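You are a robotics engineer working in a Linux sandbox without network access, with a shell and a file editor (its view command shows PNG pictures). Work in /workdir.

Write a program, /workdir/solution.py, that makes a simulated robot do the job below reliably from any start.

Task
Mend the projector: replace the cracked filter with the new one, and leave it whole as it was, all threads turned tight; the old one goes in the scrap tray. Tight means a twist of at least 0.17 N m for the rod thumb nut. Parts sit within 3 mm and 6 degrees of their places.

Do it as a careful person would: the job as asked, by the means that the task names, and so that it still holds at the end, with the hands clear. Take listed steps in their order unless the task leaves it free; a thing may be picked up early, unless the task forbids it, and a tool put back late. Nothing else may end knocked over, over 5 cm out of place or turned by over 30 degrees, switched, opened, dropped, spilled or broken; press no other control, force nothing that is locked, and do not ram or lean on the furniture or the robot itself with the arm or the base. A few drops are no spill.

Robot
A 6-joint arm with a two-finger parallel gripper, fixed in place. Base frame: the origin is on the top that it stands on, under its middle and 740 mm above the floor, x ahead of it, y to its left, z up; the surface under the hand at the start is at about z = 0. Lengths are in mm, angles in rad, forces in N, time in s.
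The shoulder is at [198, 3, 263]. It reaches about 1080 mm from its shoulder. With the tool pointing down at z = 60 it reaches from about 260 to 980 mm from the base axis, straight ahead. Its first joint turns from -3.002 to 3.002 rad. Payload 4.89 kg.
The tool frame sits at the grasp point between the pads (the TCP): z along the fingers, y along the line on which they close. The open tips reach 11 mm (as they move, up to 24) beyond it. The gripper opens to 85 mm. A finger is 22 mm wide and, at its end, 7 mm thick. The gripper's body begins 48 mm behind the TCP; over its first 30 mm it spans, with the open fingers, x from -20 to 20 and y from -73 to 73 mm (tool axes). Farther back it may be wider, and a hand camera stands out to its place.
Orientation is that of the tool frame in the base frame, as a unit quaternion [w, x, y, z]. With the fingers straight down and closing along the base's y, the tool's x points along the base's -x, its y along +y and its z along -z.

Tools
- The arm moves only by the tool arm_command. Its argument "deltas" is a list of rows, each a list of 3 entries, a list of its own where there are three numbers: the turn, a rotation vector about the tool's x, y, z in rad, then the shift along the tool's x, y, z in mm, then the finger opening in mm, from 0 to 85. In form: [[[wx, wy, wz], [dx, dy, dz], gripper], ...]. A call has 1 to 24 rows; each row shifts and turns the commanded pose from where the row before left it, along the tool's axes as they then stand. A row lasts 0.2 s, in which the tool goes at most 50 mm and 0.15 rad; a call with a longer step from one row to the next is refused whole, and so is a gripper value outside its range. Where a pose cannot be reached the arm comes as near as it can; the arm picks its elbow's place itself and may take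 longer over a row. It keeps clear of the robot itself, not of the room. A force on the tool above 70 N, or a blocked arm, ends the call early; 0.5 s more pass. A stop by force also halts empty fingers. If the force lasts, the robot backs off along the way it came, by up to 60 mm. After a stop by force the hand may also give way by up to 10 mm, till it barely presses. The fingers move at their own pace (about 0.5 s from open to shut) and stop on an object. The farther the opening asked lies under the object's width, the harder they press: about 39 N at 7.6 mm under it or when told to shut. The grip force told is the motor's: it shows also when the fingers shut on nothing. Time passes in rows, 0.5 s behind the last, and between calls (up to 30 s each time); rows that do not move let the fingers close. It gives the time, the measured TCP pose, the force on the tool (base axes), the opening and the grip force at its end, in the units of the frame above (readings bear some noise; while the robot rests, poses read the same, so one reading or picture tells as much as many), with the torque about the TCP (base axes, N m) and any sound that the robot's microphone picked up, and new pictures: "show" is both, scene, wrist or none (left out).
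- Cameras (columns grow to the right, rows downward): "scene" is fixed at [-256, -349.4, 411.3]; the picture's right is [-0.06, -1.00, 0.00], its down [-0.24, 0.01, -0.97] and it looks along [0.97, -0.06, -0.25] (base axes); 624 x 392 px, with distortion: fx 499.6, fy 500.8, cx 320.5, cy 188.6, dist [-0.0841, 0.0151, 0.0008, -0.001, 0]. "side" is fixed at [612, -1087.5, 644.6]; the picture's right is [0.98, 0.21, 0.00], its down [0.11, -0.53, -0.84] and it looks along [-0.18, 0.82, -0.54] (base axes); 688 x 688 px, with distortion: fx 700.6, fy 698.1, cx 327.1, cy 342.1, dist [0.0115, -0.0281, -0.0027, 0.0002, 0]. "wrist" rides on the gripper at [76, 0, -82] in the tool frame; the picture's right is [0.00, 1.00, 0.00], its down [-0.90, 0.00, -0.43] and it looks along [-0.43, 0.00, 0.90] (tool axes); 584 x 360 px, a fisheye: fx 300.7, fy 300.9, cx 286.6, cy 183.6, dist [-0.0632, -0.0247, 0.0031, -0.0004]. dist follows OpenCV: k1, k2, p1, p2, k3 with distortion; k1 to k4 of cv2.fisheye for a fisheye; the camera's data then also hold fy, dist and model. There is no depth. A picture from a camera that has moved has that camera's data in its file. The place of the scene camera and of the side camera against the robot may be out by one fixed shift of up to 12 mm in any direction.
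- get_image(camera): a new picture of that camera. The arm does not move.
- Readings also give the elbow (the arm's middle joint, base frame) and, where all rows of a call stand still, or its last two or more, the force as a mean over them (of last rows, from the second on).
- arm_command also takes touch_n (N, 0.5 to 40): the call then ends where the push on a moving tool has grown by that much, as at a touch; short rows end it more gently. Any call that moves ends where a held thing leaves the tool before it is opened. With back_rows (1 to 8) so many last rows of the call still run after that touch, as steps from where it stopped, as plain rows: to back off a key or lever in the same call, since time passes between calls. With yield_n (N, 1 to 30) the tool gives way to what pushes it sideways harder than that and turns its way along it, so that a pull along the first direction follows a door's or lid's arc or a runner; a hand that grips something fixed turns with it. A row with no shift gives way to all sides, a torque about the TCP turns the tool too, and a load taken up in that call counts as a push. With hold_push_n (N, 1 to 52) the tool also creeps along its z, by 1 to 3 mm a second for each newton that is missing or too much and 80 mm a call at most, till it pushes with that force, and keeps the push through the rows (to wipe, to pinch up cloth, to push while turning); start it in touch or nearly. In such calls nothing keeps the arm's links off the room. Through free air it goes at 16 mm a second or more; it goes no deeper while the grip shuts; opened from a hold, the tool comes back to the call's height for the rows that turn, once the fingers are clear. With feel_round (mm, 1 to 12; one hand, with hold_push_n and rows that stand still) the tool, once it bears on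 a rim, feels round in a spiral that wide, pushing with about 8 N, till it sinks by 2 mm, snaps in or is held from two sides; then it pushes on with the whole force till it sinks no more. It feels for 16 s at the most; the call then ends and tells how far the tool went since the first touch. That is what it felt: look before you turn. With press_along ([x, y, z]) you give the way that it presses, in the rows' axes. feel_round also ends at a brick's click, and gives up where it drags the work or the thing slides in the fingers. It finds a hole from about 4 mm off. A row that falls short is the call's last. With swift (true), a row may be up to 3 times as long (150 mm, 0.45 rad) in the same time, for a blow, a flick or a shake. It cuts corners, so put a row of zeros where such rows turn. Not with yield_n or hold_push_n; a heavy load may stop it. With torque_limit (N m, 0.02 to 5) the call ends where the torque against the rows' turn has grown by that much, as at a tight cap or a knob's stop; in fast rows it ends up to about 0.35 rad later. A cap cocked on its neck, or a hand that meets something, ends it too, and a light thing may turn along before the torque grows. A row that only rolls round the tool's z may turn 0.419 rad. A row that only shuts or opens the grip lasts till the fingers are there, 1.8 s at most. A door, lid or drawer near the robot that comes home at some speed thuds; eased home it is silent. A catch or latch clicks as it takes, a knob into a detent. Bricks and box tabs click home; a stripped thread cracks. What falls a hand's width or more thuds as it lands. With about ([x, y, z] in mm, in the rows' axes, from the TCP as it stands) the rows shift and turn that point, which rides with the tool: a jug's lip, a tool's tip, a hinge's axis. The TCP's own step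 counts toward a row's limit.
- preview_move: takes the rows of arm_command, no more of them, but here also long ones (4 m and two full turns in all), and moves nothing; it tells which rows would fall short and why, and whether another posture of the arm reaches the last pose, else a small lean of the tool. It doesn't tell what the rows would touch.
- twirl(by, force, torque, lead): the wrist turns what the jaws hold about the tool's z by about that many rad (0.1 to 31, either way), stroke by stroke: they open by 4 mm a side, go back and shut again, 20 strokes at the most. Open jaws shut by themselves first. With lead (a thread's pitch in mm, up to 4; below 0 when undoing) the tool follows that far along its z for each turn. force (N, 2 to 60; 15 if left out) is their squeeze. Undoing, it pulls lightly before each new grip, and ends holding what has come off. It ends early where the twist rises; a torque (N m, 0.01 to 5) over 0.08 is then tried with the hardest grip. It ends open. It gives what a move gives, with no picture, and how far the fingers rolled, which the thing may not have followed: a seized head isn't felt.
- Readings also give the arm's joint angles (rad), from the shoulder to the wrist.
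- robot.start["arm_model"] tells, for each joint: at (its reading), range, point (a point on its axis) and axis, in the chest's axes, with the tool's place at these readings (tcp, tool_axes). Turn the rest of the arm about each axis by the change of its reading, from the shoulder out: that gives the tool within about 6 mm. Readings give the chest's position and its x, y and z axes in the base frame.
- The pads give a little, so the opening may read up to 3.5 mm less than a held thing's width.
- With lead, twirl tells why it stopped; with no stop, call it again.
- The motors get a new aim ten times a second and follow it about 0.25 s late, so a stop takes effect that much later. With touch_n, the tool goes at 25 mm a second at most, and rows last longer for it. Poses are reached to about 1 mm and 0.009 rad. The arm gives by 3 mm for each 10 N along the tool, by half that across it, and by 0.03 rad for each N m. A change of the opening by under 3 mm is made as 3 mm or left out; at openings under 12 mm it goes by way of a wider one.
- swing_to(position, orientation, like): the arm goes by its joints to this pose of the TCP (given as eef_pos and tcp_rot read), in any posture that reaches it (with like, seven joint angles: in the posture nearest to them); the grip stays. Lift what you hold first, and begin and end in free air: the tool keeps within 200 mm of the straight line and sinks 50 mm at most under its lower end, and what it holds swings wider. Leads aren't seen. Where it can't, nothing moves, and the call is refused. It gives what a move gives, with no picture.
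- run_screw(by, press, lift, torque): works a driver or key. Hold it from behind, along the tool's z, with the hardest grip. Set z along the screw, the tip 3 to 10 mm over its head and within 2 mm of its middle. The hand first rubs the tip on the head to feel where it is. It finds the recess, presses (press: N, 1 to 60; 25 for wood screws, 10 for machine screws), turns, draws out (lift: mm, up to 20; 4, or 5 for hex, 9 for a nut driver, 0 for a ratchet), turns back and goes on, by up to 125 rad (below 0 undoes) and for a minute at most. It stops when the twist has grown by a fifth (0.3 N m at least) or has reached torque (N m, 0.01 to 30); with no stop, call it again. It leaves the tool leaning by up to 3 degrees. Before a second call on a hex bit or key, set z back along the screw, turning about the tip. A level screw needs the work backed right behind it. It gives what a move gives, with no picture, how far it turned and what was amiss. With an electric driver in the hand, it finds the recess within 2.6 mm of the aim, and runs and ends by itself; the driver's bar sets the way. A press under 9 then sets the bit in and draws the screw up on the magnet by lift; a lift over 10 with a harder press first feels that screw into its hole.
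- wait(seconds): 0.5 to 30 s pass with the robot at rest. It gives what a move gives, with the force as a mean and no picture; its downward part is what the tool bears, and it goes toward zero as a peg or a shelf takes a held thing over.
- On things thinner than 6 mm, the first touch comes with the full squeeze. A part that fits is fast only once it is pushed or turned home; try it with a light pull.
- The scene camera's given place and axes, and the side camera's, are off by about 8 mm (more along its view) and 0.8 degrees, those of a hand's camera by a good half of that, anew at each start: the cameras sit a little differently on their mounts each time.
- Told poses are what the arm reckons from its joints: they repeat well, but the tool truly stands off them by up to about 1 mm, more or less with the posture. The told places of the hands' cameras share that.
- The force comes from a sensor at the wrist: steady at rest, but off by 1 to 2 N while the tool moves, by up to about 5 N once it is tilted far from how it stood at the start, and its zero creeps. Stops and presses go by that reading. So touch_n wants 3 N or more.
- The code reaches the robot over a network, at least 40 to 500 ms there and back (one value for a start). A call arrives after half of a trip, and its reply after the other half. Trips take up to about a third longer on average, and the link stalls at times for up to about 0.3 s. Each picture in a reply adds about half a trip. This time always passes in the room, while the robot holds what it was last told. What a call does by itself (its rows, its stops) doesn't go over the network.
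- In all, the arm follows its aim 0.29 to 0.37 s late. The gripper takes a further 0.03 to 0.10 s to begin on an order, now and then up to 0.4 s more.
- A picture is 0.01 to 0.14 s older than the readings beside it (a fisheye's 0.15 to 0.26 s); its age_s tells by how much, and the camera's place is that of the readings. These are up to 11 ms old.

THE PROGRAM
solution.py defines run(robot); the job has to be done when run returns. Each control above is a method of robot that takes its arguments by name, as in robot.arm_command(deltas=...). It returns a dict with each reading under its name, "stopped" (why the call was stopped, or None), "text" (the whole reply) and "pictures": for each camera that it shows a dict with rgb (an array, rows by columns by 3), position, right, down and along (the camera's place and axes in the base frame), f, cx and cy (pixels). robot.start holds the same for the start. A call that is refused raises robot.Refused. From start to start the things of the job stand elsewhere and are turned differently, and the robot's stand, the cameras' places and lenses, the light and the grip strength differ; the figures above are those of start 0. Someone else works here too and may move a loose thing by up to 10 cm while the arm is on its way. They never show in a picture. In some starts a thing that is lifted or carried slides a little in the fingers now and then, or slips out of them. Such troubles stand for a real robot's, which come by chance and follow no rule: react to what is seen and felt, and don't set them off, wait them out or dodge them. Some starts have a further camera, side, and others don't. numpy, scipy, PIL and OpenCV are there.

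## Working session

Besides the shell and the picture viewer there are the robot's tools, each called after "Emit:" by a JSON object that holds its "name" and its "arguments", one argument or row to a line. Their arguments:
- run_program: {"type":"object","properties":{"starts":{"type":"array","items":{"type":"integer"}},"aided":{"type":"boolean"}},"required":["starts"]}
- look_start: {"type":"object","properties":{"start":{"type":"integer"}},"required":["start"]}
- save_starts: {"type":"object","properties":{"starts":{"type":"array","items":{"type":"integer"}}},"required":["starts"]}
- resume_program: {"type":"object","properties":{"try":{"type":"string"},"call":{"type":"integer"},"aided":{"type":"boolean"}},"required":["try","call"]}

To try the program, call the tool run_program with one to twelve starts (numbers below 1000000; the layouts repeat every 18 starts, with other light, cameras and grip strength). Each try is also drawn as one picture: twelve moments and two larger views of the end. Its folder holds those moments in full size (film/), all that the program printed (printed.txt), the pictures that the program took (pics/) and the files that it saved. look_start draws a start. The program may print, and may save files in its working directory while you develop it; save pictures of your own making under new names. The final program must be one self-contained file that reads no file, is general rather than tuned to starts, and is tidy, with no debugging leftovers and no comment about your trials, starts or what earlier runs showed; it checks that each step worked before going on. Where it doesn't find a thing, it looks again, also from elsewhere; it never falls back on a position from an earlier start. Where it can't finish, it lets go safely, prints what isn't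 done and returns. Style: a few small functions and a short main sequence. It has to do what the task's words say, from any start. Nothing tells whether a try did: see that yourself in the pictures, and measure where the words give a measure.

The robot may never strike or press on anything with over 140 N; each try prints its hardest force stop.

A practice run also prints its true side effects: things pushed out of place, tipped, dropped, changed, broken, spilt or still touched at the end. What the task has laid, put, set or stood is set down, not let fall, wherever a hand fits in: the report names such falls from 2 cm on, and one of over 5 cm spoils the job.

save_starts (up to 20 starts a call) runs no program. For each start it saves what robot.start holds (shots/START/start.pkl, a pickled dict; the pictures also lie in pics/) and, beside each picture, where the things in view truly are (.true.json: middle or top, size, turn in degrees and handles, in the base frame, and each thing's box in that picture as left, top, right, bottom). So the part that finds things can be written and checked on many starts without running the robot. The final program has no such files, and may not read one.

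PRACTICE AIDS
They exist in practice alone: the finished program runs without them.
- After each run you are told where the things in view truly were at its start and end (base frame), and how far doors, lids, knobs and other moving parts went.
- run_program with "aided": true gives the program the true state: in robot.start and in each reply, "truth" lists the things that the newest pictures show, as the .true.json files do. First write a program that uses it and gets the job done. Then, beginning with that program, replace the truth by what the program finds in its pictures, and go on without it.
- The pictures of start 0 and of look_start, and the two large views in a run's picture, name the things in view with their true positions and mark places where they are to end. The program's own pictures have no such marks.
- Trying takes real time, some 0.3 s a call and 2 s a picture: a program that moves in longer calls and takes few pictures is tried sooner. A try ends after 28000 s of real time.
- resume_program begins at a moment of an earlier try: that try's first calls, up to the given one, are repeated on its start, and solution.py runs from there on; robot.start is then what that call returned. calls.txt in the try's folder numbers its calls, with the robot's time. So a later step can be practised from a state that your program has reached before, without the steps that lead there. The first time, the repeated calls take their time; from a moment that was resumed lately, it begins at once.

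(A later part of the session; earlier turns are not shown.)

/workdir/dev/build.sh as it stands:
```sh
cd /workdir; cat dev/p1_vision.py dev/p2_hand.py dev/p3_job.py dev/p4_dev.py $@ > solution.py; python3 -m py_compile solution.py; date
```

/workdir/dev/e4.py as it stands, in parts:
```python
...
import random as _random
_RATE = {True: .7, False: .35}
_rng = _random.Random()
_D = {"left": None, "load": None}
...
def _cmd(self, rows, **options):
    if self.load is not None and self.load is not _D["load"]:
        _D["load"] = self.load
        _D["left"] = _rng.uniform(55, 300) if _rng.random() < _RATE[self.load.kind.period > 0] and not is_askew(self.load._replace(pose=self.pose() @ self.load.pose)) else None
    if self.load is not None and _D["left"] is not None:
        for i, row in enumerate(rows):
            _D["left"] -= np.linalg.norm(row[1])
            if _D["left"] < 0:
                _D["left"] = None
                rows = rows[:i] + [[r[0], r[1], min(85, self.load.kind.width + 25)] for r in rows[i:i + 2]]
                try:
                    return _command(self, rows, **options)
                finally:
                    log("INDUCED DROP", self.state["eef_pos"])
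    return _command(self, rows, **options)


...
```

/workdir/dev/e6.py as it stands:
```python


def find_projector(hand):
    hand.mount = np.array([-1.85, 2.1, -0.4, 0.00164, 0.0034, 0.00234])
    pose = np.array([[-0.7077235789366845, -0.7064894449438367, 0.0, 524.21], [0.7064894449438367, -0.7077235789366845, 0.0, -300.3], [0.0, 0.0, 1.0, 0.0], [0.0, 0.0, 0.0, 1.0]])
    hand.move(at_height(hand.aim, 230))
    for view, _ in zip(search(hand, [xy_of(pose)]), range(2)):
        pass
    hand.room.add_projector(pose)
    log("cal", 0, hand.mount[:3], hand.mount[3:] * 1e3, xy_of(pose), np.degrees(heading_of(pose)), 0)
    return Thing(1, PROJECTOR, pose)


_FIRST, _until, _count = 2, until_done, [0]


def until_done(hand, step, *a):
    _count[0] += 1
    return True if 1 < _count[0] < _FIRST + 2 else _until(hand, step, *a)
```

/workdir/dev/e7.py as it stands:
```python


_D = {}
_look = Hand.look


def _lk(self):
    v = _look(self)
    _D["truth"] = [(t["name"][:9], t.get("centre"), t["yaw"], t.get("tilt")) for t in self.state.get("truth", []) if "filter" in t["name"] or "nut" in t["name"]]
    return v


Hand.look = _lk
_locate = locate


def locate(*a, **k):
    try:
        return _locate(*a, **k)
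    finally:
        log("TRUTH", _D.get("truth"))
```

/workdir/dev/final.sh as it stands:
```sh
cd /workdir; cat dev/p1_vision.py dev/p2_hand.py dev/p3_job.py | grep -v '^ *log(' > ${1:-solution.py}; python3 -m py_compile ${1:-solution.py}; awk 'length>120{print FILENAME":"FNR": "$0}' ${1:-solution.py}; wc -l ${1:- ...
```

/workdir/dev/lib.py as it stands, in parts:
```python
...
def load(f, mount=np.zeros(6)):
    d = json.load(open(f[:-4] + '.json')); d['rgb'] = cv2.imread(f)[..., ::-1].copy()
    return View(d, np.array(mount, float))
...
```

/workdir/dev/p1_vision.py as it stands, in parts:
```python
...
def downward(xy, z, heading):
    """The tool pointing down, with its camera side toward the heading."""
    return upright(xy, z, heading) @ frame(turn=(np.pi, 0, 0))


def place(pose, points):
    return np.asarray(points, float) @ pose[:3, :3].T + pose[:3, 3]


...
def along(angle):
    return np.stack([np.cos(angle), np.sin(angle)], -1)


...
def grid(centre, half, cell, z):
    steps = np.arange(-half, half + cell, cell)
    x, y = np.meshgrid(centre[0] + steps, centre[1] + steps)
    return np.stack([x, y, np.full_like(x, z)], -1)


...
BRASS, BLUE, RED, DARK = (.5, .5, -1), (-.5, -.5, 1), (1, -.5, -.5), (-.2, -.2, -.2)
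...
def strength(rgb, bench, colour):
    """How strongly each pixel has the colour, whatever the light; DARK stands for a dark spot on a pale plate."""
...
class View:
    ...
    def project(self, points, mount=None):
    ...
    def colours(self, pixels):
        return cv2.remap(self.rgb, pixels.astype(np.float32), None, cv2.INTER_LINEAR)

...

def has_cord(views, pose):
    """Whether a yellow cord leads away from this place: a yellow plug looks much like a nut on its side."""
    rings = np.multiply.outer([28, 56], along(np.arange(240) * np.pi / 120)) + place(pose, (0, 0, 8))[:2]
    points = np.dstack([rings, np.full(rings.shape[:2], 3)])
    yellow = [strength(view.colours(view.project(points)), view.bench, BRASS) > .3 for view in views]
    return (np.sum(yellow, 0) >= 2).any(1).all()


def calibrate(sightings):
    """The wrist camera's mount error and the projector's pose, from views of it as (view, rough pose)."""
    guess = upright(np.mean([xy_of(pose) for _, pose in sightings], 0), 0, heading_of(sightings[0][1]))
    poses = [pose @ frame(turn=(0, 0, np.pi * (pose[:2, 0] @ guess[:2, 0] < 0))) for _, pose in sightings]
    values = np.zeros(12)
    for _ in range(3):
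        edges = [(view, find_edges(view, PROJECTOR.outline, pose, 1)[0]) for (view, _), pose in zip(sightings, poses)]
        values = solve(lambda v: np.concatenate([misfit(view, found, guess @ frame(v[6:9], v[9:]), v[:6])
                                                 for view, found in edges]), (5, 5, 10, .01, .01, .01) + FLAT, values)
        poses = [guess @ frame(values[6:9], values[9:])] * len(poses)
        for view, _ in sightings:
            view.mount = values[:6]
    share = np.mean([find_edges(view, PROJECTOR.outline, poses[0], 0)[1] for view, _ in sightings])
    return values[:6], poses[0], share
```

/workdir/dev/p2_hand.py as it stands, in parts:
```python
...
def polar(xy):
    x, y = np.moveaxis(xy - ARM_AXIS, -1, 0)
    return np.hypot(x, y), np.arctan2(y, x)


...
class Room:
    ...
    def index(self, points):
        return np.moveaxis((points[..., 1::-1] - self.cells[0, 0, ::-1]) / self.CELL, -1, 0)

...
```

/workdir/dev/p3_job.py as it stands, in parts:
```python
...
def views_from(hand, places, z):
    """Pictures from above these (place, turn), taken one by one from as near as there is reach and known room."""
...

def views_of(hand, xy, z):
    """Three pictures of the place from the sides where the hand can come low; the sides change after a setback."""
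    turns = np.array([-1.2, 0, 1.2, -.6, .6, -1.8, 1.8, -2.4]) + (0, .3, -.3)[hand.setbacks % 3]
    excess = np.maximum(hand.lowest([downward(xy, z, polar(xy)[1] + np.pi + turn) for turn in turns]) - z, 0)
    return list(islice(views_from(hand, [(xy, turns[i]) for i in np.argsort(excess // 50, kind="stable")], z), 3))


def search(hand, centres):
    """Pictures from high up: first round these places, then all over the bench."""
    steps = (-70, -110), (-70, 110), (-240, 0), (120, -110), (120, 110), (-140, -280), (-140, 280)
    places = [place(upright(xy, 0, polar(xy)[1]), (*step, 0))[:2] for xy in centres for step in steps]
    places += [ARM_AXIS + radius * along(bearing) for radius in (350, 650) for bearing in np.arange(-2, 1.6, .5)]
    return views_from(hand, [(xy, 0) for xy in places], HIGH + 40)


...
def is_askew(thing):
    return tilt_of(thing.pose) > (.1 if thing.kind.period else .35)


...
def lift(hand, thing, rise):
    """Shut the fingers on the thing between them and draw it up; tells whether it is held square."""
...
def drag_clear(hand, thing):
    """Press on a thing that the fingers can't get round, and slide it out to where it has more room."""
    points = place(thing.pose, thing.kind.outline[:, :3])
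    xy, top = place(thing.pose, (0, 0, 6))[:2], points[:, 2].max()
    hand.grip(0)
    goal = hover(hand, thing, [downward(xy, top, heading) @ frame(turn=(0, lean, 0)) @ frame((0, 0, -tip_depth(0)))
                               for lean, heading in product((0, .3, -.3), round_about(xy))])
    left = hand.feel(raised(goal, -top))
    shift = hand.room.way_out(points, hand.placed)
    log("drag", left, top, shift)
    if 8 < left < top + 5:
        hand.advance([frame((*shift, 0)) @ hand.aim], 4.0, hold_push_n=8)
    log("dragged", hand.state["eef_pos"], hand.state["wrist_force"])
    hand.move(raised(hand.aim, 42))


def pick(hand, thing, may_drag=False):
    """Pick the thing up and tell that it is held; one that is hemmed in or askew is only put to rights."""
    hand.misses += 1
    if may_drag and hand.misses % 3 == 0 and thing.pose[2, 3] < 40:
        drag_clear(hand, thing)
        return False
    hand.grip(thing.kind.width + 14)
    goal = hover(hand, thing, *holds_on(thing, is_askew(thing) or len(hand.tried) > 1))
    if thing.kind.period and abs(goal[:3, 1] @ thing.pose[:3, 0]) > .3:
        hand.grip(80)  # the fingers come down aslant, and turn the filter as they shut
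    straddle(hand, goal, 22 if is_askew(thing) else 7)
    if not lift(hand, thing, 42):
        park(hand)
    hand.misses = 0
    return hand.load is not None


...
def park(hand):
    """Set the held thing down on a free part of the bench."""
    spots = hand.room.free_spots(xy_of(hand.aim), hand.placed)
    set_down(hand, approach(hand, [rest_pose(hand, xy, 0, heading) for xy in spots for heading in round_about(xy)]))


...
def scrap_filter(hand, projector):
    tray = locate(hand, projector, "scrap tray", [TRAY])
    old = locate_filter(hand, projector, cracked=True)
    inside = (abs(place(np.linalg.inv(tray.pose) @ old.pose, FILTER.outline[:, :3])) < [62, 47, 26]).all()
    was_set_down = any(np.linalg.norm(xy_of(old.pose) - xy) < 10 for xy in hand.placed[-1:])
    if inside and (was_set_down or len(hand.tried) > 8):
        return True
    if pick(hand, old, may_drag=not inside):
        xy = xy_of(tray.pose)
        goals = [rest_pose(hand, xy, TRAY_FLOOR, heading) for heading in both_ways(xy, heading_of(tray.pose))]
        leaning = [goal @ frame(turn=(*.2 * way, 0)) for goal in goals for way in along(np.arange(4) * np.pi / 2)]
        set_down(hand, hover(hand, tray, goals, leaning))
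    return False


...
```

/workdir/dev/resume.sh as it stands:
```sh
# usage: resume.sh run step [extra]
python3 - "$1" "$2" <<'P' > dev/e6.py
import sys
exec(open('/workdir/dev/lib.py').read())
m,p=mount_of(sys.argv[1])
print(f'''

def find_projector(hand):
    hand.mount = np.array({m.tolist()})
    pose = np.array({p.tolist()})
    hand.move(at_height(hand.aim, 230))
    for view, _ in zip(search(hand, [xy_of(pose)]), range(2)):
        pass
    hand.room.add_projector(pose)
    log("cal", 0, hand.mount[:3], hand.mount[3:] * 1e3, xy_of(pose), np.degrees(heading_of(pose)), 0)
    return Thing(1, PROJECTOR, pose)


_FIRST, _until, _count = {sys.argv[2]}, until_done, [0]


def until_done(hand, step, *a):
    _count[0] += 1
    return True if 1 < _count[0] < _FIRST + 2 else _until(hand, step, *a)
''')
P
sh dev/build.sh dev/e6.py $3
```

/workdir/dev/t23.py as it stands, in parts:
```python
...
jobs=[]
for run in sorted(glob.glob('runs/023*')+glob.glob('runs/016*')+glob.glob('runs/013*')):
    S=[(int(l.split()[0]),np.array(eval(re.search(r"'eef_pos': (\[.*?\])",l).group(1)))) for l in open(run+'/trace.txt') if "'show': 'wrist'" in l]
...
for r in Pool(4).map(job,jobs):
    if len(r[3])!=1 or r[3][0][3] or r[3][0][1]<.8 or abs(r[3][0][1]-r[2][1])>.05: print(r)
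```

View /workdir/dev/o.png

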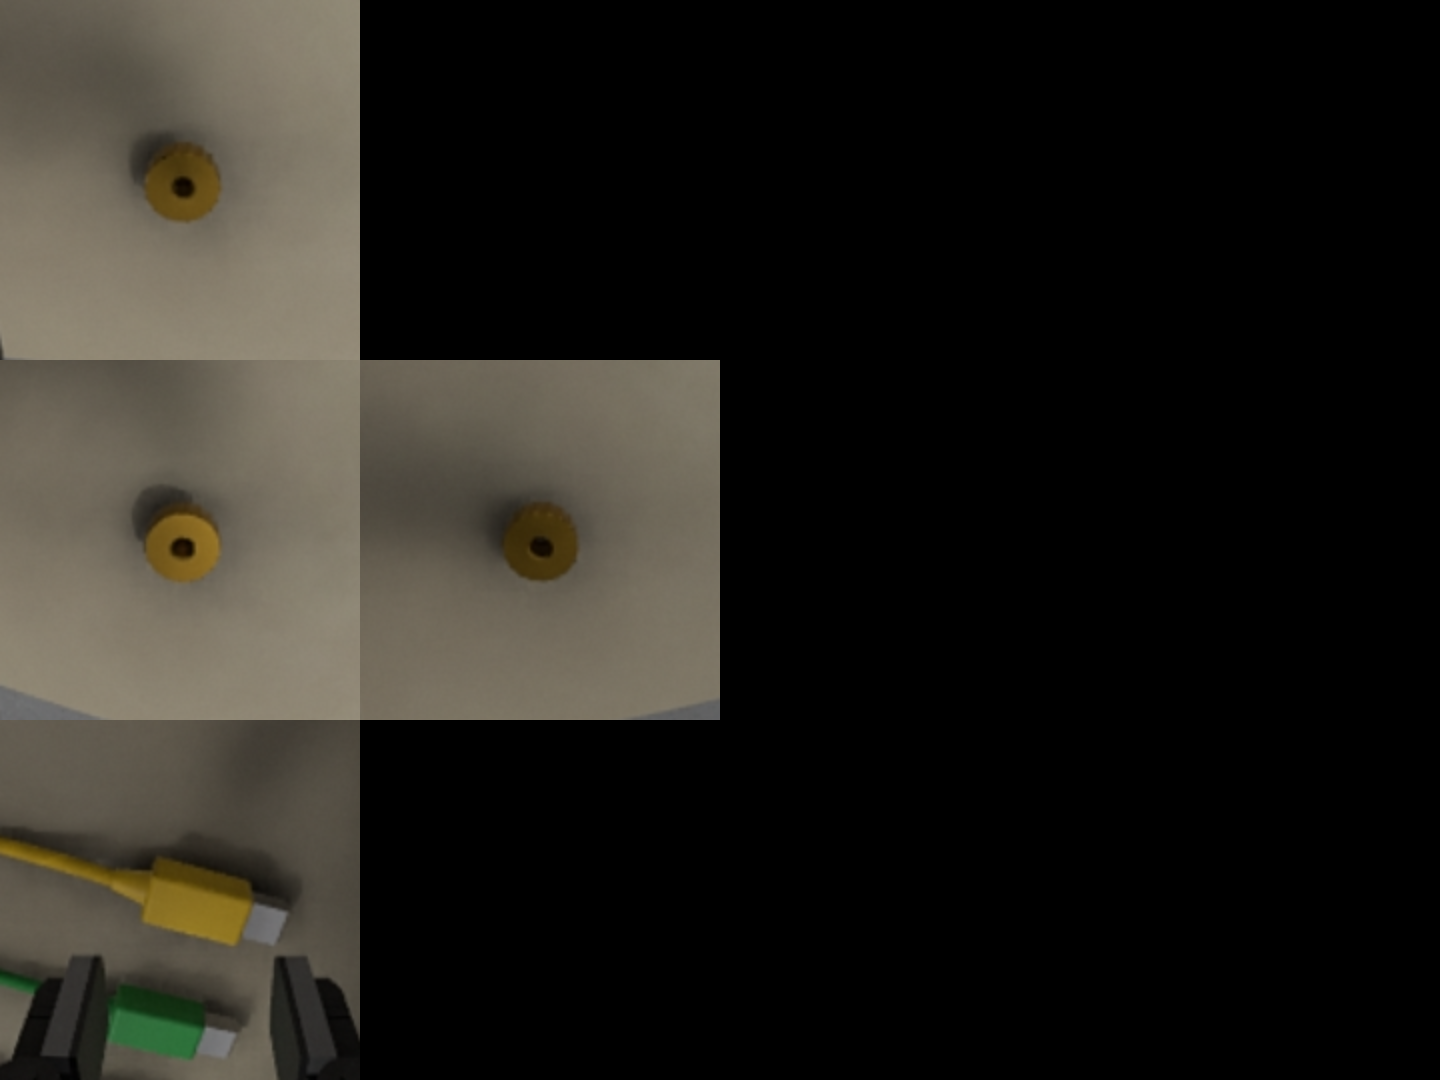

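```bash
cd /workdir; python3 - <<'E'
def sub(f,a,b):
    s=open(f).read(); assert s.count(a)==1,(f,a,s.count(a)); open(f,'w').write(s.replace(a,b))
p1,p2,p3='dev/p1_vision.py','dev/p2_hand.py','dev/p3_job.py'
s=open(p1).read(); a=s.index('def has_cord'); b=s.index('def calibrate')
s=s[:a]+'''def has_cord(views, pose):
    """Whether a yellow cord leads away from this place: a yellow plug looks much like a nut on its side."""
    middle = place(pose, (0, 0, 8))
    points = grid(middle, 50, 1, middle[2])
    distance = np.linalg.norm(points - middle, axis=-1)
    yellows = (strength(view.colours(view.project(points)), view.bench, BRASS) > .25 for view in views)
    return any(ndimage.binary_propagation(yellow & (distance < 8), mask=yellow)[distance > 45].any()
               for yellow in yellows)


'''+s[b:]
open(p1,'w').write(s)
s=open(p3).read(); a=s.index('def views_of'); b=s.index('def search')
s=s[:a]+'''def views_of(hand, xy, z):
    """Three pictures of the place, from where the hand can come low; their sides change after a setback."""
    spots, choices = np.vstack([xy, xy + 60 * along(np.arange(8) * np.pi / 4)]), []
    for turn in np.array([-1.2, 0, 1.2, -.6, .6, -1.8, 1.8]) + (0, .3, -.3)[hand.setbacks % 3]:
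        lowest = hand.lowest([downward(spot, z, polar(spot)[1] + np.pi + turn) for spot in spots])
        excess = np.maximum(lowest - z, 0) // 50
        choices.append((excess.min(), len(choices), spots[excess.argmin()], turn))
    return list(islice(views_from(hand, [choice[2:] for choice in sorted(choices)], z), 3))


'''+s[b:]
open(p3,'w').write(s)
E
sed -i 's/for spot in spots\])/for stand in stands])/; s/downward(spot, z, polar(spot)/downward(stand, z, polar(stand)/; s/    spots, choices = np.vstack/    stands, choices = np.vstack/; s/len(choices), spots\[/len(choices), stands[/' dev/p3_job.py; sed -n '/^def views_of/,/^def search/p' dev/p3_job.py
sed -i "s/glob.glob('runs\/013\*'))/glob.glob('runs\/013*')+glob.glob('runs\/02[47]*'))/; s/    if len(r\[3\])!=1 or r\[3\]\[0\]\[3\] or r\[3\]\[0\]\[1\]<.8 or abs(r\[3\]\[0\]\[1\]-r\[2\]\[1\])>.05: print(r)/    if any(t[3] or t[1]<.7 for t in r[3]): print(r)/" dev/t23.py; export OMP_NUM_THREADS=1; python3 dev/t23.py
```

```text
def views_of(hand, xy, z):
    """Three pictures of the place, from where the hand can come low; their sides change after a setback."""
    stands, choices = np.vstack([xy, xy + 60 * along(np.arange(8) * np.pi / 4)]), []
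    for turn in np.array([-1.2, 0, 1.2, -.6, .6, -1.8, 1.8]) + (0, .3, -.3)[hand.setbacks % 3]:
        lowest = hand.lowest([downward(stand, z, polar(stand)[1] + np.pi + turn) for stand in stands])
        excess = np.maximum(lowest - z, 0) // 50
        choices.append((excess.min(), len(choices), stands[excess.argmin()], turn))
    return list(islice(views_from(hand, [choice[2:] for choice in sorted(choices)], z), 3))


def search(hand, centres):
130
('016_start29', 2499, ([323.0, 102.0, 8.0], 0.66, 88), [([323.0, 102.0, 8.0], 0.66, 88, True, True), ([323.0, 102.0, 8.0], 0.65, 88, True, True), ([326.0, 102.0, 9.0], 0.62, 87, True, True), ([327.0, 102.0, 9.0], 0.62, 87, True, True), ([325.0, 102.0, 9.0], 0.61, 87, True, True)], 12.7)
('016_start32', 314, ([475.0, -95.0, 11.0], 0.62, 92), [([475.0, -95.0, 10.0], 0.61, 92, False, True)], 2.1)
('023_start105', 511, ([161.0, 234.0, 10.0], 0.65, 84), [([161.0, 234.0, 10.0], 0.64, 85, True, True)], 4.4)
('023_start105', 656, ([375.0, -142.0, 12.0], 0.66, 55), [([375.0, -142.0, 12.0], 0.66, 55, True, False)], 4.9)
('023_start105', 781, ([170.0, 219.0, 11.0], 0.66, 93), [([170.0, 219.0, 11.0], 0.65, 94, True, True)], 4.6)
('023_start105', 1167, ([197.0, -334.0, 20.0], 0.66, 165), [([197.0, -334.0, 20.0], 0.66, 165, False, True)], 1.6)
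('027_start122', 350, ([408.0, -114.0, 111.0], 0.65, 168), [([407.0, -114.0, 111.0], 0.65, 168, False, False)], 1.1)
('027_start122', 404, ([195.0, 267.0, 13.0], 0.61, 83), [([197.0, 269.0, 13.0], 0.63, 83, True, True), ([195.0, 267.0, 13.0], 0.61, 83, True, True), ([195.0, 267.0, 13.0], 0.61, 83, True, True)], 2.7)
```

```bash
cd /workdir; sh dev/resume.sh runs/027_start126 2 dev/e7.py; cat >> solution.py <<'E'


_fit_filter = fit_filter


def fit_filter(hand, projector):
    return True


def fit_nut(hand, projector, x):
    return True
E
```

```text
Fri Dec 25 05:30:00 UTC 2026
```

Emit:
{"name": "resume_program", "arguments": {
  "try": "runs/026_start126",
  "call": 129,
  "aided": true
}}

```text
start 126: the program ran to its end; ended at 1488 s after 414 calls; force stops 0; side effects: none; picture: runs/028_start126/film.png
truly, at the start (base frame, mm): grating plate middle [524.0, -300.0, 49.0], turned -45.0 degrees; lens plate middle [524.0, -300.0, 67.0], turned -45.0 degrees; new filter middle [532.0, -509.0, 9.0], turned 64.0 degrees; rod thumb nut middle [500.0, -276.0, 102.0], turned -45.0 degrees; rod thumb nut middle [548.0, -324.0, 102.0], turned -45.0 degrees; cracked filter middle [524.0, -300.0, 85.0], turned -45.0 degrees; scrap tray top [676.0, -375.0, 4.0], turned -45.0 degrees; green plug middle [375.0, 20.0, 8.0], turned -45.0 degrees; yellow plug middle [342.0, 53.0, 8.0], turned -45.0 degrees; red plug middle [407.0, -14.0, 8.0], turned -45.0 degrees
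truly, at the end (base frame, mm): grating plate middle [524.0, -300.0, 49.0], turned -45.0 degrees; lens plate middle [524.0, -301.0, 67.0], turned -45.0 degrees; new filter middle [532.0, -509.0, 9.0], turned 64.0 degrees; rod thumb nut middle [404.0, -204.0, 8.0], turned 107.0 degrees; rod thumb nut middle [448.0, -408.0, 8.0], turned -142.0 degrees; cracked filter middle [685.0, -382.0, 13.0], turned 139.0 degrees; scrap tray top [684.0, -382.0, 4.0], turned -42.0 degrees; scrap tray middle [684.0, -382.0, 11.0], turned -42.0 degrees; projector leaflet middle [772.0, -187.0, 133.0], turned -50.0 degrees
scrap filter: the fingers met something
scrap filter: the fingers met something
scrap filter: the thing is not where it was seen
scrap filter: the part slipped out of the fingers
The projector is mended.
```

```bash
cd /workdir; grep -v "travel\|PREVIEW\|on rods\|scrap tray" runs/028_start126/log.txt | sed 's/array//g' | cut -c1-330
```

```text
#0 0s == find_projector []
#10 766s cal 0 [ 2.62  3.71 -3.17] [-12.24  10.09  -0.02] [ 524.33 -300.36] 135.02 0
#10 766s == scrap_filter []
#19 781s TRUTH [['new filte', [532.0, -509.0, 9.0], 64.0, 0], ['rod thumb', [404.0, -204.0, 8.0], 107.0, 0], ['rod thumb', [448.0, -408.0, 8.0], -142.0, 0], ['cracked f', [590.0, -335.0, 13.0], -128.0, 8]]
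#37 812s seen cracked filter FILTER [ 532.4  -508.77   -0.3 ] [ 0.15 64.22] 0.98 lead [ 532.81 -509.05]
#46 827s seen cracked filter FILTER [ 589.86 -334.4     3.42] [ 8.84 52.03] 0.97 lead [ 592.82 -335.63]
#46 827s TRUTH [['new filte', [532.0, -509.0, 9.0], 64.0, 0], ['rod thumb', [404.0, -204.0, 8.0], 107.0, 0], ['rod thumb', [448.0, -408.0, 8.0], -142.0, 0], ['cracked f', [590.0, -335.0, 13.0], -128.0, 8]]
#47 832s costs [1.33 1.32 1.07 1.01 1.34 1.34] 3 1.01
#51 840s hover 0.88 [ 0.3   0.53 -0.72] [ 603.11 -319.42   24.34] [-127.97    0.  ]
#57 846s straddle 34.86 [-0.01 -0.48 34.86]
#58 848s SETBACK the fingers met something
#58 848s == scrap_filter []
#69 869s TRUTH [['new filte', [532.0, -509.0, 9.0], 64.0, 0], ['rod thumb', [404.0, -204.0, 8.0], 107.0, 0], ['rod thumb', [448.0, -408.0, 8.0], -142.0, 0], ['cracked f', [590.0, -335.0, 13.0], -128.0, 8]]
#87 899s seen cracked filter FILTER [ 590.1  -334.42    3.21] [ 7.76 51.89] 0.94 lead [ 592.9  -335.43]
#87 899s TRUTH [['new filte', [532.0, -509.0, 9.0], 64.0, 0], ['rod thumb', [404.0, -204.0, 8.0], 107.0, 0], ['rod thumb', [448.0, -408.0, 8.0], -142.0, 0], ['cracked f', [590.0, -335.0, 13.0], -128.0, 8]]
#88 906s costs [1.33 1.32 1.07 1.16 1.34 1.34] 2 1.07
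#93 918s hover 0.95 [-0.72 -0.46 -0.93] [ 603.22 -319.44   24.77] [51.89  0.  ]
#99 925s straddle 34.33 [-0.12 -0.46 34.33]
#100 926s SETBACK the fingers met something
#100 926s == scrap_filter []
#110 942s TRUTH [['new filte', [532.0, -509.0, 9.0], 64.0, 0], ['rod thumb', [404.0, -204.0, 8.0], 107.0, 0], ['rod thumb', [448.0, -408.0, 8.0], -142.0, 0], ['cracked f', [590.0, -335.0, 13.0], -128.0, 8]]
#128 973s seen cracked filter FILTER [ 532.55 -508.76   -0.29] [ 0.29 64.18] 0.98 lead [ 532.87 -509.18]
#138 989s seen cracked filter FILTER [ 590.01 -334.26    3.31] [ 8.23 52.06] 0.96 lead [ 593.54 -340.24]
#138 989s TRUTH [['new filte', [532.0, -509.0, 9.0], 64.0, 0], ['rod thumb', [404.0, -204.0, 8.0], 107.0, 0], ['rod thumb', [448.0, -408.0, 8.0], -142.0, 0], ['cracked f', [590.0, -335.0, 13.0], -128.0, 8]]
#139 994s costs [0.95 0.92 1.19 1.11 1.27 1.29 1.16 0.81 0.8  0.93 0.95 1.26 1.12 1.33] 8 0.8
#143 1000s hover 0.83 [ 0.04 -0.   -0.3 ] [ 597.71 -336.14   45.57] [169.88  17.19]
#145 1005s way out [3.43 3.18 2.87 2.57 2.25 2.09 2.   1.93 1.8  1.85 2.09 2.43 2.83 3.26 3.58 3.84 3.67 3.38 3.06 2.84 2.63 2.29 1.97 1.77 1.77 1.83 1.76 1.77 1.88 2.17 2.56 3.02 3.38 3.72 3.82 3.68] [140.44 128.56 115.87 102.53  88.75  74.8   61.16  48.67  38.99  34.95  38.5   47.89  60.26  73.85  87.79 101.6  114.98 127.72 13
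 194.28 192.18 188.67 183.77 177.54 170.01 161.27 151.38]
#145 1005s drag 15.19 22.26 [13.89 78.78]
#146 1010s dragged [611.5, -258.8, 38.6] [0.3, -5.0, 7.1]
#147 1011s == scrap_filter []
#156 1028s TRUTH [['new filte', [532.0, -509.0, 9.0], 64.0, 0], ['rod thumb', [404.0, -204.0, 8.0], 107.0, 0], ['rod thumb', [448.0, -408.0, 8.0], -142.0, 0], ['cracked f', [607.0, -267.0, 12.0], -100.0, 3]]
#174 1059s seen cracked filter FILTER [ 532.48 -508.87   -0.52] [ 0.63 64.13] 0.96 lead [ 532.63 -509.1 ]
#183 1074s seen cracked filter FILTER [ 607.72 -267.27    2.15] [ 3.06 80.19] 0.98 lead [ 609.15 -266.86]
#183 1074s TRUTH [['new filte', [532.0, -509.0, 9.0], 64.0, 0], ['rod thumb', [404.0, -204.0, 8.0], 107.0, 0], ['rod thumb', [448.0, -408.0, 8.0], -142.0, 0], ['cracked f', [607.0, -267.0, 12.0], -100.0, 3]]
#184 1078s costs [0.6  0.37 0.64 0.27 0.89 0.78] 3 0.27
#188 1088s hover 0.0 [0. 0. 0.] [ 611.44 -247.28   25.58] [-99.81   0.  ]
#188 1088s SETBACK the thing is not where it was seen
#188 1088s == scrap_filter []
#198 1105s TRUTH [['new filte', [532.0, -509.0, 9.0], 64.0, 0], ['rod thumb', [404.0, -204.0, 8.0], 107.0, 0], ['rod thumb', [448.0, -408.0, 8.0], -142.0, 0], ['cracked f', [568.0, -219.0, 9.0], -137.0, 0]]
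#216 1136s seen cracked filter FILTER [ 532.48 -508.81   -0.43] [ 0.41 64.09] 0.97 lead [ 532.85 -509.17]
#226 1156s seen cracked filter FILTER [ 568.65 -219.25   -0.12] [ 0.23 43.06] 0.99 lead [ 568.54 -219.7 ]
#226 1156s TRUTH [['new filte', [532.0, -509.0, 9.0], 64.0, 0], ['rod thumb', [404.0, -204.0, 8.0], 107.0, 0], ['rod thumb', [448.0, -408.0, 8.0], -142.0, 0], ['cracked f', [568.0, -219.0, 9.0], -137.0, 0]]
#227 1158s costs [0.2  0.45 0.17 0.69 0.34 0.38] 2 0.17
#230 1160s hover 0.85 [ 0.35  0.41 -1.26] [ 583.28 -205.56   24.1 ] [-136.94    0.  ]
#235 1167s straddle 0.1 [-0.68  0.26  0.1 ]
#236 1169s grip 44.2 35.7 [0.7, -1.0, 0.0]
#237 1172s costs [0.   0.02 0.   0.02 0.01 0.01 0.03 0.76 0.7  0.47 0.49 0.44 0.64 0.66] 0 0.0
#241 1181s set down -0.2 [506.3, -151.6, 24.5] 0.18
#243 1183s == scrap_filter []
#252 1199s TRUTH [['new filte', [532.0, -509.0, 9.0], 64.0, 0], ['rod thumb', [404.0, -204.0, 8.0], 107.0, 0], ['rod thumb', [448.0, -408.0, 8.0], -142.0, 0], ['cracked f', [490.0, -140.0, 9.0], 145.0, 0]]
#270 1229s seen cracked filter FILTER [ 532.48 -508.76   -0.5 ] [ 0.42 64.25] 0.98 lead [ 532.84 -508.94]
#279 1245s seen cracked filter FILTER [ 490.19 -139.92   -0.13] [  0.13 145.07] 0.98 lead [ 490.05 -140.6 ]
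#279 1245s TRUTH [['new filte', [532.0, -509.0, 9.0], 64.0, 0], ['rod thumb', [404.0, -204.0, 8.0], 107.0, 0], ['rod thumb', [448.0, -408.0, 8.0], -142.0, 0], ['cracked f', [490.0, -140.0, 9.0], 145.0, 0]]
#280 1249s costs [0.   0.   0.15] 0 0.0
#283 1253s hover 0.87 [ 0.44 -0.23 -0.85] [ 490.18 -139.93   24.17] [145.07   0.  ]
#286 1258s straddle 0.17 [-0.48  0.43 -0.17]
#287 1260s grip 44.2 29.4 [0.6, -1.2, 0.8]
#288 1262s STOP stopped in row 10: the held thing left the tool; the commanded pose is now the measured one [490.4, -139.7, 61.8]
#288 1262s SETBACK the part slipped out of the fingers
#288 1262s == scrap_filter []
#299 1283s TRUTH [['new filte', [532.0, -509.0, 9.0], 64.0, 0], ['rod thumb', [404.0, -204.0, 8.0], 107.0, 0], ['rod thumb', [448.0, -408.0, 8.0], -142.0, 0], ['cracked f', [488.0, -141.0, 9.0], 139.0, 0]]
#317 1314s seen cracked filter FILTER [ 532.62 -508.87   -0.64] [ 0.39 64.1 ] 0.99 lead [ 532.74 -509.29]
#326 1330s seen cracked filter FILTER [ 488.88 -141.01   -0.5 ] [  0.23 139.04] 0.97 lead [ 488.58 -141.17]
#326 1330s TRUTH [['new filte', [532.0, -509.0, 9.0], 64.0, 0], ['rod thumb', [404.0, -204.0, 8.0], 107.0, 0], ['rod thumb', [448.0, -408.0, 8.0], -142.0, 0], ['cracked f', [488.0, -141.0, 9.0], 139.0, 0]]
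#327 1332s costs [0.15 0.   0.15] 1 0.0
#330 1337s hover 0.98 [ 0.59 -0.24 -0.1 ] [ 473.75 -127.91   23.75] [139.04   0.  ]
#332 1341s straddle 0.15 [-0.15 -0.39  0.15]
#333 1343s grip 44.2 35.5 [0.1, -0.9, 0.4]
#334 1346s costs [0.   0.   0.   0.01 0.09 0.01 0.01 0.03 0.02 0.2  0.02 0.32 0.02 0.04] 0 0.0
#338 1353s set down -0.45 [424.2, -93.8, 24.1] 0.15
#340 1355s == scrap_filter []
#350 1373s TRUTH [['new filte', [532.0, -509.0, 9.0], 64.0, 0], ['rod thumb', [404.0, -204.0, 8.0], 107.0, 0], ['rod thumb', [448.0, -408.0, 8.0], -142.0, 0], ['cracked f', [440.0, -105.0, 9.0], 145.0, 0]]
#368 1403s seen cracked filter FILTER [ 440.92 -105.1    -0.35] [  0.23 145.08] 0.97 lead [ 440.55 -106.11]
#368 1403s TRUTH [['new filte', [532.0, -509.0, 9.0], 64.0, 0], ['rod thumb', [404.0, -204.0, 8.0], 107.0, 0], ['rod thumb', [448.0, -408.0, 8.0], -142.0, 0], ['cracked f', [440.0, -105.0, 9.0], 145.0, 0]]
#369 1405s costs [0.   0.15 0.  ] 0 0.0
#372 1410s hover 0.87 [ 0.32 -0.38 -0.6 ] [ 440.89 -105.12   23.95] [145.08   0.  ]
#374 1414s straddle 0.15 [ 0.01  0.82 -0.15]
#375 1416s grip 44.2 29.7 [0.8, -1.0, 1.4]
#376 1419s costs [6.8] 0 6.8
#381 1432s hover 0.6 [ 1.04 -0.8  -0.78] [ 683.87 -381.87   28.45] [138.4   0. ]
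#383 1436s set down -0.25 [684.8, -382.2, 28.2] 0.0
#385 1439s == scrap_filter []
#394 1453s TRUTH [['new filte', [532.0, -509.0, 9.0], 64.0, 0], ['rod thumb', [404.0, -204.0, 8.0], 107.0, 0], ['rod thumb', [448.0, -408.0, 8.0], -142.0, 0], ['cracked f', [685.0, -382.0, 13.0], 139.0, 0]]
#412 1484s seen cracked filter FILTER [ 685.19 -382.11    3.92] [  0.1  138.74] 0.99 lead [ 688.45 -382.62]
#412 1484s TRUTH [['new filte', [532.0, -509.0, 9.0], 64.0, 0], ['rod thumb', [404.0, -204.0, 8.0], 107.0, 0], ['rod thumb', [448.0, -408.0, 8.0], -142.0, 0], ['cracked f', [685.0, -382.0, 13.0], 139.0, 0]]
#412 1484s == fit_filter []
#412 1484s == fit_nut [-34.0]
#412 1484s == fit_nut [34.0]
#412 1484s == withdraw []
```

View /workdir/runs/028_start126/film.png

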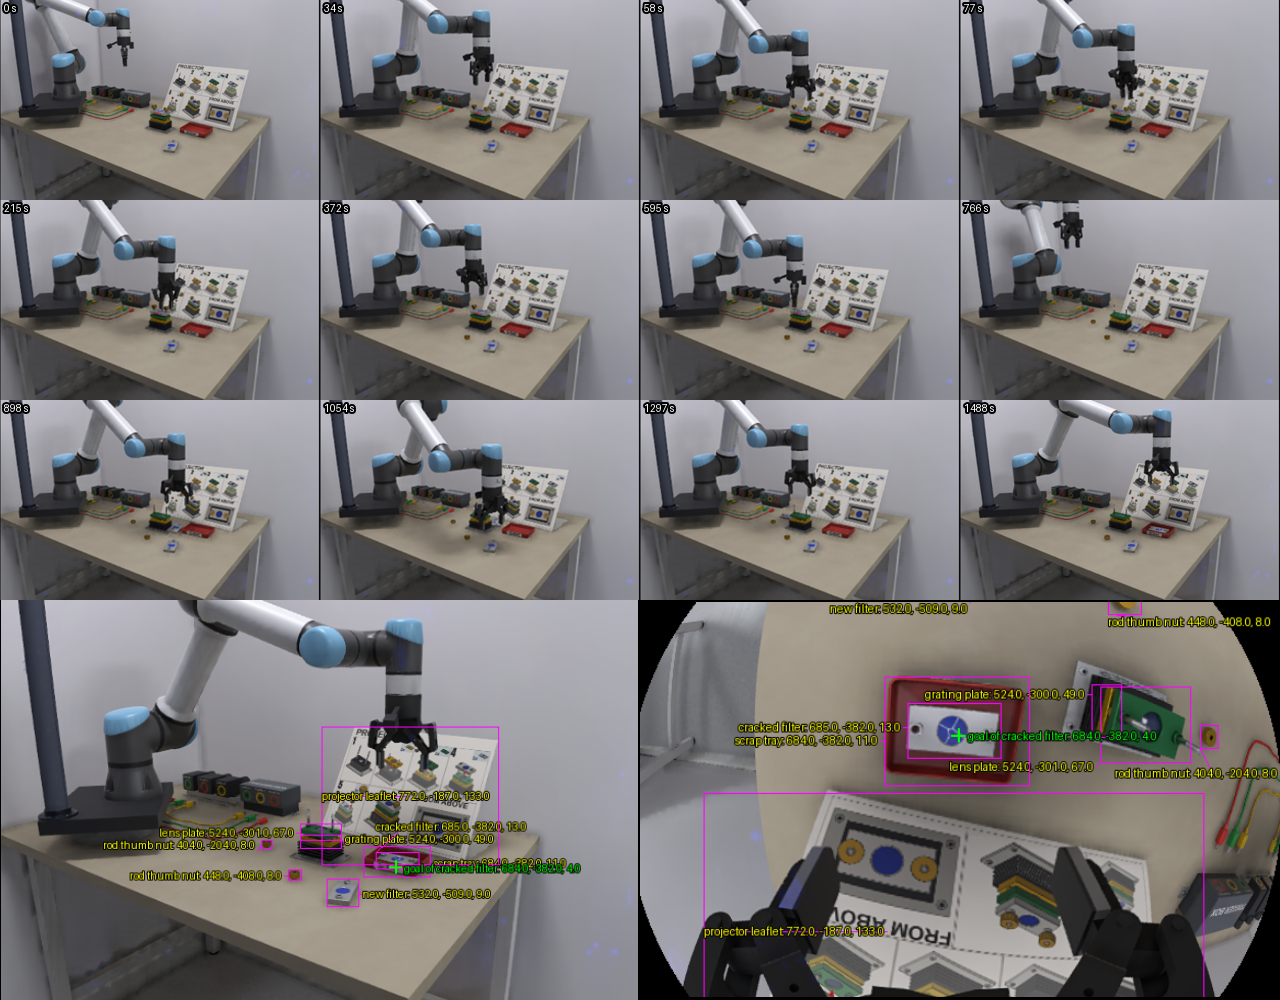

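```bash
cd /workdir; python3 - <<'E'
def sub(f,a,b):
    s=open(f).read(); assert s.count(a)==1,(f,a,s.count(a)); open(f,'w').write(s.replace(a,b))
p1,p2,p3='dev/p1_vision.py','dev/p2_hand.py','dev/p3_job.py'
sub(p3,'is_askew(thing) or len(hand.tried) > 1))','is_askew(thing) or hand.misses > 1))')
sub(p3,'(was_set_down or len(hand.tried) > 8)','(was_set_down or hand.misses > 8)')
sub(p3,'4.0, hold_push_n=8)','4.0, hold_push_n=8, touch_n=20)')
sub(p3,'''    if not lift(hand, thing, 42):
        park(hand)
    hand.misses = 0
''','''    square = lift(hand, thing, 42)
    hand.misses = 0
    if not square:
        park(hand)
''')
sub('dev/e4.py','_rng.uniform(55, 300) if _rng.random() < _RATE[self.load.kind.period > 0] and','_rng.uniform(50, 190) if _rng.random() < _RATE[self.load.kind.period > 0] and _D.setdefault("n", 0) < 4 and')
sub('dev/e4.py','''                _D["left"] = None
''','''                _D["left"] = None
                _D["n"] += 1
''')
sub('dev/e4.py','_RATE = {True: .7, False: .35}','_RATE = {True: .7, False: .3}')
E
sh dev/build.sh dev/e4.py
```

```text
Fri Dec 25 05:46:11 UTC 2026
```

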